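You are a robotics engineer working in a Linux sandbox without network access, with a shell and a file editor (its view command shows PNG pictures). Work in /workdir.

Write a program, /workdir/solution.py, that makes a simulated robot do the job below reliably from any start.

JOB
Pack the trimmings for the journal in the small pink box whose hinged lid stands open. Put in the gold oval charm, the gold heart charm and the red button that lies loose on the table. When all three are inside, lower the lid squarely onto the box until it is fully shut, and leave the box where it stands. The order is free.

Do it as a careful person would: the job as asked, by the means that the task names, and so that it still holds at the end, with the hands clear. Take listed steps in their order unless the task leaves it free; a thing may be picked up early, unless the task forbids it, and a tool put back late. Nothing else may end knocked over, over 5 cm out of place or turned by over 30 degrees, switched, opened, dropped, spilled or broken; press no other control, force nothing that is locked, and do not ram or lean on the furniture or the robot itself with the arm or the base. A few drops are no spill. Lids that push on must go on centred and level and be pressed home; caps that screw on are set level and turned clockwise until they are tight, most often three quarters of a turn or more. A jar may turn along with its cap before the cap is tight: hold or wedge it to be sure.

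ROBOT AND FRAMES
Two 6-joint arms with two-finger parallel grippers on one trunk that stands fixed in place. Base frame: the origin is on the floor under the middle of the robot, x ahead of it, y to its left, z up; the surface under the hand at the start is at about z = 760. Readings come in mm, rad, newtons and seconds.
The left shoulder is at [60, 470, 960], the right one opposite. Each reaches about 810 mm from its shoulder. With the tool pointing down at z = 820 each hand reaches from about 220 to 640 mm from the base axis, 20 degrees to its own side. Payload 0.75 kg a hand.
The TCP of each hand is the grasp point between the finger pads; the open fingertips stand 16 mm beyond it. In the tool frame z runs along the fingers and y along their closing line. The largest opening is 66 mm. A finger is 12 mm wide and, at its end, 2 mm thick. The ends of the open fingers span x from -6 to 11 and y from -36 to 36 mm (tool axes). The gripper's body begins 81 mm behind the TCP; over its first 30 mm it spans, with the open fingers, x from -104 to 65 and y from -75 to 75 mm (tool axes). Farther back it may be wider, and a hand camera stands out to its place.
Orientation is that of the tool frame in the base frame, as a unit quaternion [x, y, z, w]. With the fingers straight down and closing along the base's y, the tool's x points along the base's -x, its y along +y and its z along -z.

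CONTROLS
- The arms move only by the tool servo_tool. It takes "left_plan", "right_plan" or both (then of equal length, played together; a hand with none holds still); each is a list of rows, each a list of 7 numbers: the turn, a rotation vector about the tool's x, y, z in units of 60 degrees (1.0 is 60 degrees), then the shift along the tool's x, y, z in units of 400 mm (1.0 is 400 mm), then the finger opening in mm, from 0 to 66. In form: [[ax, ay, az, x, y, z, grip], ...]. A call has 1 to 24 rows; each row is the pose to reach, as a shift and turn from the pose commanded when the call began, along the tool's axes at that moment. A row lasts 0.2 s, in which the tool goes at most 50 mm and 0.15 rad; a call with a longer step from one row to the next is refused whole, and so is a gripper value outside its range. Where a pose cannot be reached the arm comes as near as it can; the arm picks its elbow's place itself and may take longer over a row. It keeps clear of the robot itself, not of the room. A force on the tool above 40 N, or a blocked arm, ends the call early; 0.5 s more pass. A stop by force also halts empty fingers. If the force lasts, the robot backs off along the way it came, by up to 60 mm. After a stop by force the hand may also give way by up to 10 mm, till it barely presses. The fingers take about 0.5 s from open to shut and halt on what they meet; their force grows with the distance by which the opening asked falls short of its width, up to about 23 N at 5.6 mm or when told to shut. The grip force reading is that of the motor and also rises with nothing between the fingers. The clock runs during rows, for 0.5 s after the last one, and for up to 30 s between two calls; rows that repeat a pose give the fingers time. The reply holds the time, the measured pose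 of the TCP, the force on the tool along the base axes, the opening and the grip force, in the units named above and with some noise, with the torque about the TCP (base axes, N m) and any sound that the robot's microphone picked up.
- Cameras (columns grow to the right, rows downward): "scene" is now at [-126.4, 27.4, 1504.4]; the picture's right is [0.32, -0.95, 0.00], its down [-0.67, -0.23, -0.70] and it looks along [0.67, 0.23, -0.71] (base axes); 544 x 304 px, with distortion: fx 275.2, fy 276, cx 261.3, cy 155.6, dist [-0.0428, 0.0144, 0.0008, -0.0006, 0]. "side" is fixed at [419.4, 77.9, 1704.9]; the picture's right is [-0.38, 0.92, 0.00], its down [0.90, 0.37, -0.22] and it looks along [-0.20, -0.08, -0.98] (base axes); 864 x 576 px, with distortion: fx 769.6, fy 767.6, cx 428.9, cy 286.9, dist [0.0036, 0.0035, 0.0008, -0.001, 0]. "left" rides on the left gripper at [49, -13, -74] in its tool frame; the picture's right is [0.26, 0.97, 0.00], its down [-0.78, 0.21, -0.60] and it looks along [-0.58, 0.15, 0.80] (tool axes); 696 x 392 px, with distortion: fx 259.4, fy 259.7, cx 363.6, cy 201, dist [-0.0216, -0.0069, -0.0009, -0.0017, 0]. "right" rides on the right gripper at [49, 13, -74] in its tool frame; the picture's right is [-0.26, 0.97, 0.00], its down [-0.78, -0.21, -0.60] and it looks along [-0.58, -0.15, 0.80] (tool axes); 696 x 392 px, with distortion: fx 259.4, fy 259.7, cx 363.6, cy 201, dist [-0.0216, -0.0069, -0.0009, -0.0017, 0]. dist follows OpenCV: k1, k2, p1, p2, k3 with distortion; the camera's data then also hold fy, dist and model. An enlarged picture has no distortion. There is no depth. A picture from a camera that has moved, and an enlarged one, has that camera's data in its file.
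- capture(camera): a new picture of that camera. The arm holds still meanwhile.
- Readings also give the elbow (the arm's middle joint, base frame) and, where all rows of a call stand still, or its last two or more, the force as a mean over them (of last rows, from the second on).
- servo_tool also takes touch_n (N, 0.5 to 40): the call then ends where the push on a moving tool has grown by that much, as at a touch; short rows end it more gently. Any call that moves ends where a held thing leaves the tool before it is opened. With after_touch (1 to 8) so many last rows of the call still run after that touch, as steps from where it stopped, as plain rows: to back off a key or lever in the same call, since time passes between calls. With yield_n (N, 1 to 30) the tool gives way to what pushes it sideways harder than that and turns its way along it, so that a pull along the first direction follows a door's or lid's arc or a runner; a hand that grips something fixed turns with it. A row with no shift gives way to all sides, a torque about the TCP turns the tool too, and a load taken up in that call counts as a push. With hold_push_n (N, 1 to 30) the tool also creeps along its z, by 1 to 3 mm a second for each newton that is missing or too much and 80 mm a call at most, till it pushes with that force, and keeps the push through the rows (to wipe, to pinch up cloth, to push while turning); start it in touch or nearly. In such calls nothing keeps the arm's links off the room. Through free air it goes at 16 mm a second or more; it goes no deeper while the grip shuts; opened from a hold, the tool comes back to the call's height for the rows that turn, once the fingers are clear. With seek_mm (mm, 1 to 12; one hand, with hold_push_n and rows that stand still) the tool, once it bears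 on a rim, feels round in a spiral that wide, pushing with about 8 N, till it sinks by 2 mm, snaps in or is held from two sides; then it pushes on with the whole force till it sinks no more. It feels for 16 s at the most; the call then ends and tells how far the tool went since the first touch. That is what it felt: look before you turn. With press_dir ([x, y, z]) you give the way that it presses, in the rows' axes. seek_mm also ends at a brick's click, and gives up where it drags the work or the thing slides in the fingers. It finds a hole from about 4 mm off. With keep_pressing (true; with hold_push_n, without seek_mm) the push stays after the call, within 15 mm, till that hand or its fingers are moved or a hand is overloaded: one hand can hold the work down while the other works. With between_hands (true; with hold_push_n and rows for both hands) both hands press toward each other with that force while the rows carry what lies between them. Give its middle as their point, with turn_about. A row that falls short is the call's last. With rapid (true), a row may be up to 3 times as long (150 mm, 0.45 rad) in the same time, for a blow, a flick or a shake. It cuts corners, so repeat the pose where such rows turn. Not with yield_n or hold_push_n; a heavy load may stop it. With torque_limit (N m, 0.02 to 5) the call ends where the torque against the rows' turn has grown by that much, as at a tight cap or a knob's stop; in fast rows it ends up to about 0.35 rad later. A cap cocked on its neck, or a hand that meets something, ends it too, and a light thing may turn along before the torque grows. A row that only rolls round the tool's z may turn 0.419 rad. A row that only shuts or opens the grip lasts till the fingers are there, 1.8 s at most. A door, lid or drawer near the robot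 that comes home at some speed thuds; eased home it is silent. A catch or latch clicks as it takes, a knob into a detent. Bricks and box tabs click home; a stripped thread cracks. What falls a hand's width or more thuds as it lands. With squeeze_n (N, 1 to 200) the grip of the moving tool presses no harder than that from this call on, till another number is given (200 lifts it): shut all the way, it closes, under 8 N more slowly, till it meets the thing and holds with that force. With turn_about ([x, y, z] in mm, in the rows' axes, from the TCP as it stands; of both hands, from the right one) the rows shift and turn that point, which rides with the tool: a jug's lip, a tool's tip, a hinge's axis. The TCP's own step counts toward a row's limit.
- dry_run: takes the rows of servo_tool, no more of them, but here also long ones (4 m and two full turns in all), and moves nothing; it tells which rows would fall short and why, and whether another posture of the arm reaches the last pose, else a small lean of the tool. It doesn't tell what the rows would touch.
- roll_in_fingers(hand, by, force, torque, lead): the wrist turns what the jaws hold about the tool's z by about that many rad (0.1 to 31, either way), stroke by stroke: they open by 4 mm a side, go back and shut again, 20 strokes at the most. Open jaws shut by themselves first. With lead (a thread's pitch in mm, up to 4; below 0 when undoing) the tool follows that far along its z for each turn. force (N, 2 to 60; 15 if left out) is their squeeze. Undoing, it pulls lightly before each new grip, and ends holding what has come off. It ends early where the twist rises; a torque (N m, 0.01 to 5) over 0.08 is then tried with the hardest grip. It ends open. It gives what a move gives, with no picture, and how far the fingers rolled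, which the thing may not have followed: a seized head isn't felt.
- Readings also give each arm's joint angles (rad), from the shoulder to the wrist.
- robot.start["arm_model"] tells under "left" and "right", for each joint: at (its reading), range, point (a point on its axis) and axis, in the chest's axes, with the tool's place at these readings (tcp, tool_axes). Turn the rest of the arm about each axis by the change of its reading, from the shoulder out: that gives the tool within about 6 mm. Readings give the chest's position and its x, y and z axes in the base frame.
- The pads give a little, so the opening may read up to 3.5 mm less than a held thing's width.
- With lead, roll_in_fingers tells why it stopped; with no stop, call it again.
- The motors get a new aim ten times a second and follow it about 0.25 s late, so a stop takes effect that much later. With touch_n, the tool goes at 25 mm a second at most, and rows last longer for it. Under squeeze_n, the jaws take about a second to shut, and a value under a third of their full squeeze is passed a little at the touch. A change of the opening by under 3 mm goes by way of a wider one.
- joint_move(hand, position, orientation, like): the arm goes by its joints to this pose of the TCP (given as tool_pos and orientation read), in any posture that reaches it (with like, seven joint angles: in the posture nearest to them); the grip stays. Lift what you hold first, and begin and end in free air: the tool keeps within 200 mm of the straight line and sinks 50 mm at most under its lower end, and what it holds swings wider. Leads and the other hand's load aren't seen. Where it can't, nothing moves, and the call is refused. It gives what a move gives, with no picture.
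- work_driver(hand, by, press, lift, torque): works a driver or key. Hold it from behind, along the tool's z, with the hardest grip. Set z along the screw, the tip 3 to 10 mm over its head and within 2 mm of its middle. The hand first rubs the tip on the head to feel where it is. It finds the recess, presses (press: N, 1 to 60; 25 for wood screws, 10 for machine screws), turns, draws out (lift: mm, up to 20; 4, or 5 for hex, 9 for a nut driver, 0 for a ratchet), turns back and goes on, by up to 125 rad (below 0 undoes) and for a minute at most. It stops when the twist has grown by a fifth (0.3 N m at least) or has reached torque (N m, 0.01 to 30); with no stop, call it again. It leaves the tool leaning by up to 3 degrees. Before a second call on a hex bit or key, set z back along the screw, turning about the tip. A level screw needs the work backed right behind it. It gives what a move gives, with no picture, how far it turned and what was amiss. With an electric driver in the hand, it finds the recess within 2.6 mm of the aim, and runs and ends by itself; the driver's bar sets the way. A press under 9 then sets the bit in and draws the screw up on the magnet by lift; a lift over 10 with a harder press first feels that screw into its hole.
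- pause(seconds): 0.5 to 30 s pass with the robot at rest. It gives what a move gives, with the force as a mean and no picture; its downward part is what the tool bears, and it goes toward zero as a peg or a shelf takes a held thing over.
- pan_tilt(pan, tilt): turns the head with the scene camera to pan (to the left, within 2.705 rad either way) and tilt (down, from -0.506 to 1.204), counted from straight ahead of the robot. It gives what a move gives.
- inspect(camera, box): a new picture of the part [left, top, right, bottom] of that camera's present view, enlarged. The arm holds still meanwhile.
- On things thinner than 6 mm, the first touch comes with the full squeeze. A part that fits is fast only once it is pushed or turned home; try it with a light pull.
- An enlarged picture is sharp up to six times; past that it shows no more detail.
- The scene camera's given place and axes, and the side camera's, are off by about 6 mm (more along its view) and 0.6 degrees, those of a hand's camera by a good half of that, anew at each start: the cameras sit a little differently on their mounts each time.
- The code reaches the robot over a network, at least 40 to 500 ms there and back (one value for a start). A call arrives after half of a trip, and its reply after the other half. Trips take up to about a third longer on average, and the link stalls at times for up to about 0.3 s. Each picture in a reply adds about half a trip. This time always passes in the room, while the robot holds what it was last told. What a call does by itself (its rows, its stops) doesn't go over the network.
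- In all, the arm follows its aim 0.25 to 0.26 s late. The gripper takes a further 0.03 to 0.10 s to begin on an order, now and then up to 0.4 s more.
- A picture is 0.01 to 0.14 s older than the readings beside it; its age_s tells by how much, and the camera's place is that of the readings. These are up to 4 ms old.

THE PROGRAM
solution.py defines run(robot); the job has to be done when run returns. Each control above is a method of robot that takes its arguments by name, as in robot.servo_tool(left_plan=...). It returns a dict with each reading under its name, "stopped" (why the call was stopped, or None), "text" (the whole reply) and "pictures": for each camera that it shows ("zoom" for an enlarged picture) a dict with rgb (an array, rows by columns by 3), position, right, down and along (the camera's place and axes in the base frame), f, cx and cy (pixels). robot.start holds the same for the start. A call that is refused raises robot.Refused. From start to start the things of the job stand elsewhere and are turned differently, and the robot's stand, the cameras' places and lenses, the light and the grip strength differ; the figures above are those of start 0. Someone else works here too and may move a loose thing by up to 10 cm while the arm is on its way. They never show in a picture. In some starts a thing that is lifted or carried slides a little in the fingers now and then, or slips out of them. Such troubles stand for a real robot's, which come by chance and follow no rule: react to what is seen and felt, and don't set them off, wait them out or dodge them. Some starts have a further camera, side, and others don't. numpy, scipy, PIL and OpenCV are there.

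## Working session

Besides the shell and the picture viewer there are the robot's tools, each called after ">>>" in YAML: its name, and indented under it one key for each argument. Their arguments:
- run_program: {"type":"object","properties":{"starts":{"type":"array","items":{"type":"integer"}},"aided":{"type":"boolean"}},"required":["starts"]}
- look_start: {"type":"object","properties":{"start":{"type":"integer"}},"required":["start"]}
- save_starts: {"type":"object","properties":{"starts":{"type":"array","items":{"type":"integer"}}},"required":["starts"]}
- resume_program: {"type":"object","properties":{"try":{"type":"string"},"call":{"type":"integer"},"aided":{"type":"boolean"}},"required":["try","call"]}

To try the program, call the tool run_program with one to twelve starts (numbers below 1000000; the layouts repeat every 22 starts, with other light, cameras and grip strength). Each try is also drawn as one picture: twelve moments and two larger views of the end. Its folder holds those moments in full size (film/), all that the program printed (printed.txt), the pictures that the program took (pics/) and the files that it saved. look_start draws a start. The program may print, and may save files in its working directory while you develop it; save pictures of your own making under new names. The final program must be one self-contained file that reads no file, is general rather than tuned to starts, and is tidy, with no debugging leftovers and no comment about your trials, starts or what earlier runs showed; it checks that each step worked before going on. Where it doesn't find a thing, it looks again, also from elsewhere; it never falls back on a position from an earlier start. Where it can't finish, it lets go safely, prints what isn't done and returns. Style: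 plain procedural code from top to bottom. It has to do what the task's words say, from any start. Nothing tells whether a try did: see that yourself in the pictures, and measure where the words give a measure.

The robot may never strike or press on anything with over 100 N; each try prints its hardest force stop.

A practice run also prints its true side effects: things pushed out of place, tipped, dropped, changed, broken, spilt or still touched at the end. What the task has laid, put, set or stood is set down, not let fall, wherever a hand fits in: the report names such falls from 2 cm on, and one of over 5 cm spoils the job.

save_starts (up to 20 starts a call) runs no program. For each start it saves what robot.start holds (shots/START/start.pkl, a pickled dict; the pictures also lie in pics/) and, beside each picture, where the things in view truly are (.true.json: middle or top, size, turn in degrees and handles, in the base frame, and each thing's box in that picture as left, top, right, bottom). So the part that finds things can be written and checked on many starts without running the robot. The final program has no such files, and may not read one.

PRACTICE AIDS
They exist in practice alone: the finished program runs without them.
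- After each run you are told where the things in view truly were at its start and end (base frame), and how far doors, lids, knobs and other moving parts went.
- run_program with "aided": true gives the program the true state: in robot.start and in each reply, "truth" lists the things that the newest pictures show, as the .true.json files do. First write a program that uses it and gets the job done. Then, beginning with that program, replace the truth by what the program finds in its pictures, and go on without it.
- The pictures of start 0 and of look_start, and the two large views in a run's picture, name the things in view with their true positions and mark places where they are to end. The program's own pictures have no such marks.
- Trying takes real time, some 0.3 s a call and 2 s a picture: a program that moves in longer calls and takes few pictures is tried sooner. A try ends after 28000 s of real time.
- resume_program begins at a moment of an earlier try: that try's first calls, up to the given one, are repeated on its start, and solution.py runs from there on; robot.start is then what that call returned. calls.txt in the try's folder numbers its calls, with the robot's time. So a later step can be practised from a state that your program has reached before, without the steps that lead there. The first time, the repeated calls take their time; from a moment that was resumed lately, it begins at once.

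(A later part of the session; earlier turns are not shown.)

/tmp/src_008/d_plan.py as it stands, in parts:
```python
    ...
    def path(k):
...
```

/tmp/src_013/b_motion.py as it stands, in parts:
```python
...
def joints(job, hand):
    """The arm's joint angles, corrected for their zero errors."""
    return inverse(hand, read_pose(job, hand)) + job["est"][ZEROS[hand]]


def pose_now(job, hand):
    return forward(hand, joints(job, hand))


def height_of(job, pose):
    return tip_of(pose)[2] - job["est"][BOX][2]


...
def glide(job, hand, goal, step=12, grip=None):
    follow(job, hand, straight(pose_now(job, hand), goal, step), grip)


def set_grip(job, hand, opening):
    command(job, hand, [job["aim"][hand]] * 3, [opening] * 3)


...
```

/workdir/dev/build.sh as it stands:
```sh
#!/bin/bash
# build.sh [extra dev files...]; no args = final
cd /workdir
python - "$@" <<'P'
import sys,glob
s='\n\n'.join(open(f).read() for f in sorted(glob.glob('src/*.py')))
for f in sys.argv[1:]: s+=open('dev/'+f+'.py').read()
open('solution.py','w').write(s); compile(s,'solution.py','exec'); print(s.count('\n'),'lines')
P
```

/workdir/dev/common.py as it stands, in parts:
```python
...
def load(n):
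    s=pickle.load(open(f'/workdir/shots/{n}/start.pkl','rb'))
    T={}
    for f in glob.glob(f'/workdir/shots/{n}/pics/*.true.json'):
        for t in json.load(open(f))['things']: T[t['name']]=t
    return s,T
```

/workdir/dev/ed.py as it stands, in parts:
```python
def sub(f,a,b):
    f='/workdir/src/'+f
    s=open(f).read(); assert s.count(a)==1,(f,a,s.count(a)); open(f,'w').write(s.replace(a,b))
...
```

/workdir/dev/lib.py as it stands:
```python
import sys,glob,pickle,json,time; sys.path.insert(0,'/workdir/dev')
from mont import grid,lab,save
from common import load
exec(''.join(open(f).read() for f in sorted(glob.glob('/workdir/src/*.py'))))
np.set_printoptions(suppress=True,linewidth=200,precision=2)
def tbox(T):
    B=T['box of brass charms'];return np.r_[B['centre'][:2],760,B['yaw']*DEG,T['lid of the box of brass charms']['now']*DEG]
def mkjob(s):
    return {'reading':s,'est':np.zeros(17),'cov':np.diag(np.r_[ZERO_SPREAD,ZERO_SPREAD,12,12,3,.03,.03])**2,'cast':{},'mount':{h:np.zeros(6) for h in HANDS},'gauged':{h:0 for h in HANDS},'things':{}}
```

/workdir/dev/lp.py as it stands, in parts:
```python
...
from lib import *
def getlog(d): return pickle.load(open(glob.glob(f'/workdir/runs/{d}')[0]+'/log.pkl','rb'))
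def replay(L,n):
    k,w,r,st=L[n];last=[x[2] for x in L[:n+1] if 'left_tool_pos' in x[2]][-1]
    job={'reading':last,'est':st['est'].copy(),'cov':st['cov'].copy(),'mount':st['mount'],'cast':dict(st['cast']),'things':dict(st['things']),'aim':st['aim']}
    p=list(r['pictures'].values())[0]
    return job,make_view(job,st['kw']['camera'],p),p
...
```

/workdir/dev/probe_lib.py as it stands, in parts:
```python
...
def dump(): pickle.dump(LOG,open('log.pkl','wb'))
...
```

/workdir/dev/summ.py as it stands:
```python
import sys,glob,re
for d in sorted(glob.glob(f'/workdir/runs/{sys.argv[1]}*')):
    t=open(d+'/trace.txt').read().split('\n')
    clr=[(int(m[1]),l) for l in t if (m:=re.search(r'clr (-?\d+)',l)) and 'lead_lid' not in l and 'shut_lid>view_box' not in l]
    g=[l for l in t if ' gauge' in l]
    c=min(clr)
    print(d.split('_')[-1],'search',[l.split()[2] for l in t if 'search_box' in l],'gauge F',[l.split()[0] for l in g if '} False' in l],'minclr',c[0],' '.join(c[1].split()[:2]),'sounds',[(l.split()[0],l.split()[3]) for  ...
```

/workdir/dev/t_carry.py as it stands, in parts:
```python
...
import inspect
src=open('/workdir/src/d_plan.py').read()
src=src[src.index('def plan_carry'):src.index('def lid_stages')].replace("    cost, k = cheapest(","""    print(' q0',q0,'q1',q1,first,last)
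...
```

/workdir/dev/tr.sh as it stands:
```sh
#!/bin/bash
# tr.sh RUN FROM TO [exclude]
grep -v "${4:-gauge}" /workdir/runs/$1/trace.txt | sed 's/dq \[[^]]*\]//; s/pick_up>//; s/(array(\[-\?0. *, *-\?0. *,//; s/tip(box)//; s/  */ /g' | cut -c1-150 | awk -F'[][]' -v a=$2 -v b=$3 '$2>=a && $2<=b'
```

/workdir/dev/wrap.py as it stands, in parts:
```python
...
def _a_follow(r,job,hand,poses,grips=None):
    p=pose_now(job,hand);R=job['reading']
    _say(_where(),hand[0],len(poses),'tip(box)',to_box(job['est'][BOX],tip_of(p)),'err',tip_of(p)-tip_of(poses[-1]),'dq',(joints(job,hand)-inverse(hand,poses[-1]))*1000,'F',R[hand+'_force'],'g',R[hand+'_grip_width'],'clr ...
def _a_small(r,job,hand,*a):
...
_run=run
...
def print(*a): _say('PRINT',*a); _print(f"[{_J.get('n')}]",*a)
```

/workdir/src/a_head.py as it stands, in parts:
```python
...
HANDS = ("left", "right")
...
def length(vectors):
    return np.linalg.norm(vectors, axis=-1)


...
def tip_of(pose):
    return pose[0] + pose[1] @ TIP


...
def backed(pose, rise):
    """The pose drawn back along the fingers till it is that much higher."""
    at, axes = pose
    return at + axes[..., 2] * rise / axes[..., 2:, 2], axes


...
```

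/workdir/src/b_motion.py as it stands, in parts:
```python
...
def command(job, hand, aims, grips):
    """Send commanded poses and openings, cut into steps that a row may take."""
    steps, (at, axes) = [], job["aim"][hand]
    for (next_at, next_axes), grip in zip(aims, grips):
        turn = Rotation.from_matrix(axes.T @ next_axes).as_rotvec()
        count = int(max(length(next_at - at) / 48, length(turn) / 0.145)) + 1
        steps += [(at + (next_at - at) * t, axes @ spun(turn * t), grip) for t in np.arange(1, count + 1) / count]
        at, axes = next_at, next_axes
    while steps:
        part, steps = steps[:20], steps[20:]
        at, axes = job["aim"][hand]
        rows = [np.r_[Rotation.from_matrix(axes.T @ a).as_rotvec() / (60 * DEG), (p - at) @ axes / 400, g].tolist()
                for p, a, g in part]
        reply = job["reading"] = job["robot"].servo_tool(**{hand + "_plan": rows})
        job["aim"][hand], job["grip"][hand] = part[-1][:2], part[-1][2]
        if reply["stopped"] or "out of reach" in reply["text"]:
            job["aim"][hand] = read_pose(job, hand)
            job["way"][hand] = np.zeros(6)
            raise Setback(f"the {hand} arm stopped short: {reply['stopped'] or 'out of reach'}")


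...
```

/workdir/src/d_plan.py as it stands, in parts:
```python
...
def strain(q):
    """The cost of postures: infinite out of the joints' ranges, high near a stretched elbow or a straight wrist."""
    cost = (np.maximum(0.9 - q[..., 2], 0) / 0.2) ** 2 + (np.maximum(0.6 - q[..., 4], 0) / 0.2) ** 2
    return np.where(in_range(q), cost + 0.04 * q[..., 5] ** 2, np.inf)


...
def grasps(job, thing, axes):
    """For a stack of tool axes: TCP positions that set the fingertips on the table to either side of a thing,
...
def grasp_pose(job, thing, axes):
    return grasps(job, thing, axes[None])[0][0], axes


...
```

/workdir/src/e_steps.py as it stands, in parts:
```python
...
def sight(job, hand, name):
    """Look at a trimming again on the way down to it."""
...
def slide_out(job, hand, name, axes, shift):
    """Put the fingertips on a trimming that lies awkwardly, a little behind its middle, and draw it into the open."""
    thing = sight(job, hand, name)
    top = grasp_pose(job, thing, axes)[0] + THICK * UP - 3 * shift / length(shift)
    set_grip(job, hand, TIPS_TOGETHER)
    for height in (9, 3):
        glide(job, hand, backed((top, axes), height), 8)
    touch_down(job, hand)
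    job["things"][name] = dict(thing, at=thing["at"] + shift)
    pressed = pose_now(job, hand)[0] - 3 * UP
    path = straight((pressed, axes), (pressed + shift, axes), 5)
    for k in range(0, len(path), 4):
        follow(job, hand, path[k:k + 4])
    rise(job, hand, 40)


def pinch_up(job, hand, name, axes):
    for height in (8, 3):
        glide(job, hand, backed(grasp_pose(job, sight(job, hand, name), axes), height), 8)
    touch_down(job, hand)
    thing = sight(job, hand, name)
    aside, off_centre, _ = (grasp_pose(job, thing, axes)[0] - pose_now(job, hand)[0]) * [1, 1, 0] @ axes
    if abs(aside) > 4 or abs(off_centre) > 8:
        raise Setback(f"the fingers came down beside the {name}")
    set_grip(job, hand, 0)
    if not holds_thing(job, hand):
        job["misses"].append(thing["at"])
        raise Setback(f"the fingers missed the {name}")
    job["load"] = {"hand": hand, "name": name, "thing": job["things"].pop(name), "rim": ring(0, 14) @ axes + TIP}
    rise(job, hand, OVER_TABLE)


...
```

```bash
cd /workdir/dev && cat > pinch.py <<'E'
from lp import *
import os
def rows(d):
    if os.path.exists(d+'/pinch.pkl'): return pickle.load(open(d+'/pinch.pkl','rb'))
    L=pickle.load(open(d+'/log.pkl','rb'));out=[]
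    for n,(k,w,r,st) in enumerate(L):
        if w.endswith('pinch_up>set_grip'):
            h=[h for h in HANDS if h+'_plan' in st['kw']][0]
            pre=[x[2] for x in L[:n] if 'left_tool_pos' in x[2]][-1]
            job={'reading':pre,'est':st['est']};p=pose_now(job,h)
            name,t=min(st['things'].items(),key=lambda x:length(x[1]['at']-tip_of(p)))
            e=(grasp_pose(job,t,p[1])[0]-p[0])*[1,1,0]@p[1];_,wd,sk=grasps(job,t,p[1][None])
            ws=[]
            for x in L[n:]:
                if x[0]=='servo_tool' and h+'_plan' in x[3]['kw']:
                    if x[3]['kw'][h+'_plan'][-1][6]>0: break
                    ws.append(x[2][h+'_grip_width'])
            stop=any(x[2].get('stopped') for x in L[n:n+len(ws)+1])
            out.append((d[-11:].replace('start',''),n,name[:4],round(np.degrees(np.arccos(min(1,-p[1][2,2])))),round(joints(job,h)[2],2),round(e[0],1),round(e[1],1),round(height_of(job,p),1),round(float(wd[0]),1),round(float(sk[0]),1),ws[0],r[h+'_force'][2],'ok' if min(ws)>10 and not stop else 'LOST@%d'%len(ws)))
    pickle.dump(out,open(d+'/pinch.pkl','wb'));return out
R=[r for a in sys.argv[2:] for d in sorted(glob.glob(f'/workdir/runs/{a}*')) for r in rows(d)]
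print('run call item lean q2 aside off z width skew grip Fz',len(R))
for r in sorted(R,key=lambda r:r[2]):
    if sys.argv[1]=='all' or r[-1]!='ok': print(*r)
E
python pinch.py all 012 013 016
```

```text
run call item lean q2 aside off z width skew grip Fz 49
/012_1 154 butt 0 1.41 -0.2 -0.1 -0.6 21.5 -0.6 20.4 6.3 ok
012_10 123 butt 20 0.64 -0.6 -1.5 5.1 21.5 0.4 20.4 2.9 ok
012_14 139 butt 0 1.25 1.0 0.8 -1.3 21.0 -1.7 20.6 4.4 ok
/012_4 170 butt 0 1.89 -0.2 0.3 0.2 20.5 0.3 20.3 2.2 ok
/012_4 202 butt 6 0.72 -0.8 2.1 2.3 21.4 -1.2 20.5 2.3 ok
013_24 129 butt 0 1.18 0.8 0.5 0.5 21.2 0.1 20.2 5.5 ok
013_35 128 butt 10 1.57 0.9 0.6 1.0 21.2 0.3 20.4 1.8 ok
013_38 172 butt 1 1.61 -2.8 -0.3 0.2 21.3 -0.5 20.2 1.8 ok
/013_4 177 butt 11 0.69 0.9 -2.4 4.5 21.6 -0.6 20.3 4.3 ok
013_43 165 butt 10 0.69 0.5 -1.2 2.2 21.2 0.5 20.5 4.0 ok
016_11 144 butt 0 1.41 -0.0 0.9 -0.0 21.2 -0.6 20.6 3.3 ok
016_24 179 butt 0 1.19 -0.4 0.4 0.9 20.5 -0.2 20.2 5.5 ok
/016_3 155 butt 0 1.03 0.5 -2.0 -1.1 21.7 0.1 20.7 2.4 ok
016_30 171 butt 1 1.39 -0.9 -0.7 -1.0 21.6 0.8 20.3 4.9 ok
/012_1 122 hear 0 1.59 1.1 1.0 -0.4 22.9 1.8 21.8 2.2 ok
012_10 91 hear 20 0.99 -0.7 -0.2 4.1 22.9 1.7 22.6 5.0 ok
012_14 104 hear 0 1.65 0.6 -1.8 -1.6 22.2 1.3 22.0 2.2 ok
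/012_4 105 hear 0 1.7 1.4 -0.1 0.2 22.4 1.5 21.6 2.7 ok
/012_4 139 hear 10 0.77 1.3 -0.5 2.8 22.9 1.4 21.0 5.6 LOST@4
013_30 78 hear 0 1.76 -0.6 -0.2 -0.6 22.4 0.8 21.7 1.6 ok
013_35 82 hear 0 1.74 0.5 0.3 0.6 23.1 1.9 22.1 1.7 ok
013_38 133 hear 0 1.78 0.6 1.2 -0.2 22.9 0.6 21.9 3.9 ok
/013_4 115 hear 0 1.69 1.4 -0.3 0.5 22.4 1.7 21.6 3.3 ok
013_43 130 hear 0 1.0 0.5 -0.9 1.2 23.3 1.7 22.1 2.9 ok
016_11 114 hear 0 0.99 -0.1 -0.7 -0.6 23.4 -1.7 22.3 3.6 ok
016_24 98 hear 5 1.29 0.3 -3.7 10.2 22.0 -0.4 0.0 3.8 LOST@1
016_24 143 hear 0 1.74 -0.6 -0.4 -0.8 22.7 2.7 21.6 2.1 ok
/016_3 110 hear 0 0.82 -2.2 2.4 -2.0 22.3 -1.7 21.6 7.8 LOST@2
/016_3 191 hear 5 0.97 2.4 -1.5 -1.6 21.8 1.7 21.8 6.5 ok
016_30 115 hear 0 1.76 0.0 -0.4 -0.2 22.2 1.2 21.3 1.3 ok
/012_1 72 oval 5 1.23 -0.3 -0.4 1.0 18.3 1.8 16.8 4.0 ok
012_10 32 oval 0 1.64 0.2 0.4 0.7 17.4 -2.5 16.8 3.1 ok
012_14 55 oval 0 2.01 -3.7 -2.1 -0.1 17.4 -0.6 16.8 3.5 ok
/012_4 34 oval 1 1.35 -0.9 3.7 2.7 17.9 1.2 0.0 2.6 LOST@1
/012_4 52 oval 0 1.34 0.4 -0.7 3.6 17.5 2.3 0.0 2.2 LOST@1
/012_4 72 oval 1 1.32 -2.2 1.1 3.6 18.7 -4.3 0.0 3.4 LOST@1
/012_4 237 oval 10 1.46 1.2 -1.3 2.4 17.3 0.2 16.6 3.0 ok
013_24 34 oval 0 1.56 -0.1 0.1 2.3 17.7 -1.3 16.7 4.5 ok
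013_30 29 oval 0 1.87 0.5 0.2 -0.8 17.7 0.6 16.4 1.8 ok
013_35 36 oval 1 1.5 3.0 0.9 1.2 17.6 1.3 16.6 4.0 ok
013_38 59 oval 0 1.7 1.0 1.2 0.9 17.9 -0.7 16.6 6.0 ok
/013_4 56 oval 0 1.56 -0.8 0.8 -0.4 18.3 2.2 16.6 2.9 LOST@3
/013_4 79 oval 15 1.4 -0.6 -0.9 2.1 18.0 -0.2 16.0 3.5 LOST@2
/013_4 263 oval 10 1.51 0.3 -1.2 0.8 18.0 -1.7 16.6 1.9 ok
013_43 44 oval 10 2.02 -2.2 1.6 1.7 18.2 -2.6 16.8 2.8 ok
016_11 58 oval 0 1.5 -0.8 0.1 0.7 18.1 -1.1 16.6 2.1 ok
016_24 34 oval 0 1.55 -0.3 -0.3 0.5 18.0 -0.6 16.7 4.5 ok
/016_3 48 oval 0 1.15 -0.4 0.2 0.9 17.4 -0.6 16.7 5.2 ok
016_30 72 oval 5 1.85 -0.5 -1.0 0.8 17.5 0.7 16.4 4.0 ok
```

```bash
cd /workdir && cat > /tmp/e.py <<'E'
import sys;sys.path.insert(0,'/workdir/dev')
from ed import *
sub('d_plan.py','(np.maximum(0.9 - q[..., 2], 0) / 0.2) ** 2','(np.maximum(1.1 - q[..., 2], 0) / 0.25) ** 2')
sub('b_motion.py','''def set_grip(job''','''def home_in(job, hand, goal):
    """Glide slowly to a pose, and again if the hand comes to rest to one side of it."""
    for _ in range(3):
        glide(job, hand, goal, 8)
        if length((pose_now(job, hand)[0] - goal[0])[:2]) < 2.5:
            return


def set_grip(job''')
sub('e_steps.py','''        glide(job, hand, backed((top, axes), height), 8)''','''        home_in(job, hand, backed((top, axes), height))''')
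sub('e_steps.py','''        glide(job, hand, backed(grasp_pose(job, sight(job, hand, name), axes), height), 8)''','''        home_in(job, hand, backed(grasp_pose(job, sight(job, hand, name), axes), height))''')
E
python /tmp/e.py; cat > dev/x.py <<'E'
_FROM=('013_start24',68)
def _test(job):
    globals()['new_job']=lambda r:job
    try: sight(job,'right','heart charm')
    except Setback as e: print(e)
    _run(job['robot'])
E
dev/build.sh wrap res x
```

```text
1541 lines
```

>>> resume_program:
  try: "013_start24"
  call: 68
  aided: true

```text
start 24: the program ran to its end; ended at 452 s after 193 calls; force stops 0; side effects: none; picture: runs/017_start24/film.png
truly, at the start (base frame, mm): oval charm middle [451.0, 205.0, 761.0], turned 107.0 degrees; box of brass charms middle [375.0, -36.0, 778.0], turned -87.0 degrees; heart charm middle [455.0, -118.0, 761.0], turned -70.0 degrees; button middle [291.0, -9.0, 762.0], turned -30.0 degrees; lid of the box of brass charms middle [435.0, -33.0, 842.0], turned to 105.0 degrees (shut 0.0, open 105.0); pink ledger card middle [616.0, 33.0, 763.0], turned -82.0 degrees; scrap paper sheet middle [656.0, 72.0, 763.0], its own corners [[522.0, 219.0, 763.0], [565.0, -104.0, 763.0], [789.0, -74.0, 763.0], [746.0, 249.0, 763.0]], 100% lying open; square acrylic block middle [552.0, -172.0, 770.0], turned -77.0 degrees; long lettering stamp middle [552.0, -172.0, 764.0], turned 103.0 degrees
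truly, at the end (base frame, mm): oval charm middle [394.0, -59.0, 765.0], turned 78.0 degrees; box of brass charms middle [380.0, -33.0, 778.0], turned -87.0 degrees; heart charm middle [394.0, -11.0, 765.0], turned 12.0 degrees; button middle [374.0, -34.0, 766.0], turned 165.0 degrees; lid of the box of brass charms middle [376.0, -33.0, 799.0], turned to -0.0 degrees (shut 0.0, open 105.0); white tag middle [540.0, -610.0, 760.0], turned -96.0 degrees; heat tool switch middle [660.0, -621.0, 820.0], slid to 0.0 (shut 0.0, open 12.0); ink pad lid middle [614.0, -278.0, 766.0], turned -4.0 degrees; heat tool middle [660.0, -608.0, 788.0], turned -90.0 degrees; heat tool cord middle [462.0, -796.0, 765.0]; kraft backing card middle [535.0, -750.0, 760.0], turned -86.0 degrees
truly, parts that move: lid of the box of brass charms turns from 0 (shut) to 105 (open) degrees: 105 at the start, -0 to 105 on the way, -0 at the end; heat tool switch slides from 0 (shut) to 12 (open) mm: 0 at the start, 0 to 0 on the way, 0 at the end
[1] the heart charm is not where it was seen
[193] The trimmings are in the box and its lid is shut.
```

```bash
cd /workdir && dev/tr.sh 017_start24 2 50 'seen\|touch_down\|gauge'; dev/tr.sh 017_start24 156 190 'seen\|touch_down\|gauge' | sed 's/shut_lid>//'; python dev/summ.py 017
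```

```text
[2] get_clear>rise>glide r 9 [153.4 80. 148.8] err [-1.3 2. -1.2] F [-0.3, 1.0, -8.2] g 42.0 clr 94 lid 105.0
[2] plan_pick left inf 20 46.0 {} litter 0
[2] plan_pick right inf 20 46.0 {} litter 0
[4] locate>go_to_see>travel r 35 [ 58.9 73.5 167. ] err [ 0.5 -1.9 2.4] F [-15.1, -14.4, -3.6] g 66.0 clr 48 lid 105.0
[5] plan_pick right inf 20 45.0 {} litter 0
[5] plan_slide inf 56 [50. 0. 0.] 0.9s
[5] plan_slide inf 56 [50. 0. 0.] 0.7s
[5] plan_slide 26.0 40 [ 25. -43.3 0. ] 1.9s
[5] plan_drop left 8.0 24 [-12. 8.8 9.8] 0.9s
[5] plan_drop right 5.8 28 [-20.8 10.4 10.3] 1.5s
[5] tipping_cost 45.8 5.0s
[5] plan_lid left 1.3 [ 15. 25. -20. 0. 0.]
[5] plan_lid right 0.6 [ 15. 25. 10. 180. 0.]
[7] tip_lid>lead_lid_down>travel r 30 [ 7.4 60.5 165. ] err [2.3 1.9 3.1] F [-5.9, -7.8, 0.3] g 40.0 clr 41 lid 105.0
[9] tip_lid>lead_lid_down>glide r 4 [ 2.4 64.6 137.6] err [-1. 1.9 1.8] F [1.7, 3.0, 5.8] g 40.0 clr 18 lid 105.0
[11] tip_lid>lead_lid_down>glide r 4 [ 0.2 72.8 113.7] err [ 0.9 -0.1 2. ] F [-7.4, -8.8, 2.4] g 40.0 clr 10 lid 105.0
[13] tip_lid>lead_lid_down r 4 [ 0.6 49. 114. ] err [-0.2 -0.7 -1.8] F [14.1, 18.5, -2.3] g 20.1 clr 6 lid 93.1
[14] tip_lid>lead_lid_down r 3 [ -0.3 31.3 116.5] err [-0.5 0.1 2.2] F [12.9, 17.3, -2.5] g 16.0 clr 25 lid 80.7
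[15] tip_lid>view_box>go_to_see>travel>rise>glide r 3 [ 5.8 18.3 149.2] err [-0. 0.4 -0.8] F [11.4, 15.6, -2.9] g 16.0 clr 48 lid 80.3
[16] tip_lid>view_box>go_to_see>travel r 6 [ 17.1 -28.1 163.3] err [-1.2 0.6 1.3] F [-8.4, -16.1, -2.5] g 66.0 clr 80 lid 80.3
[17] plan_drop left 7.8 24 [-12. 8.7 9.8] 0.8s
[17] plan_drop right 6.2 28 [-21. 7.5 10.3] 1.6s
[17] plan_pick left inf 20 45.0 {} litter 0
[17] plan_pick right inf 20 45.0 {} litter 0
[19] locate>go_to_see>travel r 10 [ 55.2 76.4 164.6] err [-1. -0. -0.1] F [-15.9, -12.3, -3.3] g 66.0 clr 39 lid 80.3
[20] plan_pick right inf 20 45.0 {} litter 0
[20] plan_slide 24.9 40 [ -0. -85. 0.] 1.6s
[22] travel r 25 [110.6 137.5 149.7] err [ 0.2 0.8 -0.3] F [-28.5, -10.7, -3.3] g 42.0 clr 104 lid 80.3
[23] travel>glide r 7 [ 56.2 105. 76.5] err [ 0.5 -0.9 3.6] F [4.3, 1.8, 4.9] g 42.0 clr 41 lid 80.3
[25] glide r 8 [24.2 84.1 29.2] err [-1.2 0.8 -1.7] F [4.6, 0.7, 4.5] g 42.0 clr 10 lid 80.3
[27] slide_out r (4,) [23.8 83.7 28. ] F [5.1, 1.8, 3.7] g 4.1 0.1
[28] slide_out>home_in>glide r 3 [ 8. 78.8 17.6] err [ 2. -0. 2.7] F [0.0, -1.7, 4.8] g 4.1 clr 13 lid 80.3
[29] slide_out>home_in>glide r 2 [ 4.1 73.3 8.2] err [-1. -0.7 -0.7] F [-9.9, -7.9, 6.1] g 4.1 clr 8 lid 80.3
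[39] slide_out r 4 [19.1 69.7 6.3] err [-3.5 1.1 3.3] F [19.3, 14.1, -6.1] g 4.1 clr 8 lid 80.3
[40] slide_out r 4 [34.8 71.1 6.1] err [-1.1 4.3 3.2] F [20.3, 13.0, -6.9] g 3.9 clr 9 lid 80.3
[41] slide_out r 4 [56.3 71.7 6.1] err [1. 1.8 3.2] F [16.4, 12.5, -4.7] g 3.9 clr 10 lid 80.3
[42] slide_out r 4 [75.7 69.8 5.7] err [0.4 1.2 2.8] F [16.6, 11.2, -3.8] g 3.9 clr 10 lid 80.3
[43] slide_out r 2 [83.3 69.9 5.5] err [1.1 3.1 2.6] F [13.9, 10.6, -2.0] g 3.9 clr 10 lid 80.3
[44] slide_out>rise>glide r 4 [114. 83.9 31.2] err [-0.1 -5.1 -8.8] F [0.5, 1.1, -8.3] g 4.1 clr 37 lid 80.3
[45] slide_out>rise>glide r 1 [106.4 83.3 41.2] err [-1.1 2.4 1.2] F [1.1, 1.1, -8.7] g 4.1 clr 44 lid 80.3
[45] plan_pick left inf 20 47.0 {} litter 0
[45] plan_pick right 10.0 20 43.0 {} litter 0
[46] locate>go_to_see>travel>rise>glide r 10 [186.3 127.6 149.7] err [-2.4 2. -0.3] F [-23.8, -5.4, -1.5] g 4.1 clr 152 lid 80.3
[48] locate>go_to_see>travel r 23 [ 98.6 75.4 165. ] err [ 2. -2.5 -0. ] F [8.2, 5.8, -2.5] g 66.0 clr 53 lid 80.3
[49] plan_pick right 9.5 15 42.0 {} litter 0
[49] plan_slide 5.5 16 [ 25. -43.3 0. ] 0.5s
[50] travel r 11 [119.8 91.5 150. ] err [ 0.1 1.3 -0. ] F [20.6, 13.1, 0.7] g 42.0 clr 70 lid 80.3
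[156] put_down>glide r 2 [-0.5 -1.4 9. ] err [-0. -0.1 -0.5] F [-8.6, -14.8, 5.0] g 20.4 clr 11 lid 80.3
[157] put_down r (29,) [ 0.2 -2.2 8.8] F [-1.3, -0.2, 0.2] g 29.4 0.1
[158] put_down>rise>glide r 5 [ 2.3 -24.9 69.2] err [-1.3 -1.1 -0.8] F [7.0, 12.6, -6.0] g 29.4 clr 33 lid 80.3
[159] put_down r (66,) [ 2.2 -25.6 68.8] F [9.6, 17.4, -4.7] g 66.0 0.0
[161] get_clear>rise>glide r 6 [ 1.7 -52.2 149.6] err [ 1.5 1.4 -0.4] F [0.6, -0.4, -8.0] g 66.0 clr 77 lid 80.3
[161] plan_lid left 0.6 [ 0. 25. -10. 0. -18.]
[161] plan_lid right 0.1 [ 0. 25. 0. 180. 0.]
[162] check_contents>view_box>go_to_see>travel r 10 [ -9.5 -61.3 163.8] err [-2. 0.8 -1.2] F [-9.8, -14.9, -3.4] g 66.0 clr 67 lid 80.3
[164] lead_lid_down>travel r 6 [ -2.1 22.1 164.4] err [-0. 2.1 0.9] F [-12.1, -16.9, -1.4] g 32.0 clr 38 lid 80.3
[166] lead_lid_down>glide r 4 [ -0.1 31.1 142.7] err [2.3 0.3 5.1] F [1.0, 4.4, 5.2] g 32.0 clr 16 lid 80.3
[168] lead_lid_down>glide r 4 [ -0.3 34.4 113.8] err [-0.1 0.3 0.2] F [1.5, 3.1, 4.8] g 32.0 clr 13 lid 80.3
[170] lead_lid_down r 4 [ -0.8 23.5 114. ] err [-0.6 0.8 2.7] F [13.5, 21.0, -0.8] g 20.1 clr -0 lid 77.6
[171] lead_lid_down r 4 [ 0.2 13.7 106.9] err [-0.4 -0.3 -0.8] F [12.6, 19.8, -1.5] g 16.2 clr 5 lid 61.4
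[172] lead_lid_down r 4 [ -0.9 5.1 101.9] err [ 0.3 0.9 -0.9] F [10.8, 18.9, -3.1] g 16.2 clr 15 lid 54.4
[173] lead_lid_down r 4 [ -2.2 9.3 100.9] err [1.5 2.3 2.7] F [-9.1, -16.9, 0.1] g 48.1 clr -0 lid 46.3
[174] lead_lid_down r 4 [ 0.2 5.7 88.5] err [-0.7 -0.3 -0.9] F [2.3, 3.6, 5.0] g 64.3 clr -0 lid 35.6
[175] lead_lid_down r 4 [-2.5 -3.8 78.6] err [0.5 2.5 1.7] F [1.1, 2.6, 6.2] g 64.3 clr 3 lid 26.2
[176] lead_lid_down r 4 [ 1.4 -13.2 61.4] err [-0. -1.4 -0.3] F [1.9, 1.0, 4.4] g 64.3 clr 12 lid 13.2
[177] lead_lid_down r 4 [ -0.8 -14.9 56.5] err [-0.3 0.7 -1.5] F [-0.4, -0.3, 4.1] g 64.3 clr 7 lid 9.8
[178] lead_lid_down r 4 [ 0.1 -15.3 54.9] err [ 0.5 -0.1 0. ] F [1.7, 2.9, 3.9] g 64.3 clr 6 lid 8.7
[179] lead_lid_down r 4 [ -0.1 -17.1 52.4] err [-0.6 0. 0.7] F [1.7, 3.2, 4.5] g 64.3 clr 5 lid 6.2
[180] lead_lid_down r 4 [ -0.2 -18.1 48.1] err [-1.6 0. -0.4] F [-3.0, -3.7, 4.1] g 64.4 clr 5 lid 3.0
[181] TEXT None thud t: 427.6
[181] lead_lid_down r 4 [ 0.4 -17.6 43.7] err [-1.1 -0.5 -1.5] F [-5.2, -5.9, 3.9] g 64.4 clr 4 lid 0.2
[182] lead_lid_down r 4 [ -1. -14.7 43.5] err [1.9 1.1 1.6] F [1.2, 3.5, 4.4] g 64.3 clr 1 lid -0.0
[183] lead_lid_down r 4 [ 0.4 -19.1 37.4] err [-2.2 -0.6 -1.3] F [-2.9, -7.8, 4.1] g 64.3 clr 6 lid -0.0
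[184] lead_lid_down r 4 [ -0.9 -18.1 36.6] err [-1.2 0.8 1.2] F [-0.1, 1.4, 5.5] g 64.3 clr 5 lid -0.0
[185] lead_lid_down r 4 [ -2.6 -18.8 34.5] err [ 1.4 2.6 -0.3] F [6.5, 10.7, -6.7] g 64.3 clr 5 lid -0.0
[186] lead_lid_down r 4 [ 0.5 -29.2 32.6] err [ 0.1 -0.6 -0.8] F [8.2, 16.5, -7.8] g 64.3 clr 16 lid -0.0
[187] view_box>go_to_see>travel>rise>glide r 9 [ -1.7 -82.6 153.2] err [1. 1.2 3.2] F [1.8, -0.7, -9.8] g 64.3 clr 87 lid -0.0
[188] view_box>go_to_see>travel r 5 [ -8.9 -59.4 162.3] err [-0.1 0.3 -2.7] F [-11.0, -19.7, -4.8] g 64.3 clr 66 lid -0.0
[190] view_box>go_to_see>travel r 7 [ 44.5 -68.6 157.1] err [0.6 0.9 0.1] F [8.7, 15.0, -1.0] g 64.3 clr 111 lid -0.0
start24 search [] gauge F [] minclr 8 [29] pick_up>slide_out>home_in>glide sounds [('[181]', 'thud')] lid ['-0.'] scan 0 highcarry 0
```

```bash
cd /workdir && dev/build.sh wrap
```

```text
1510 lines
```

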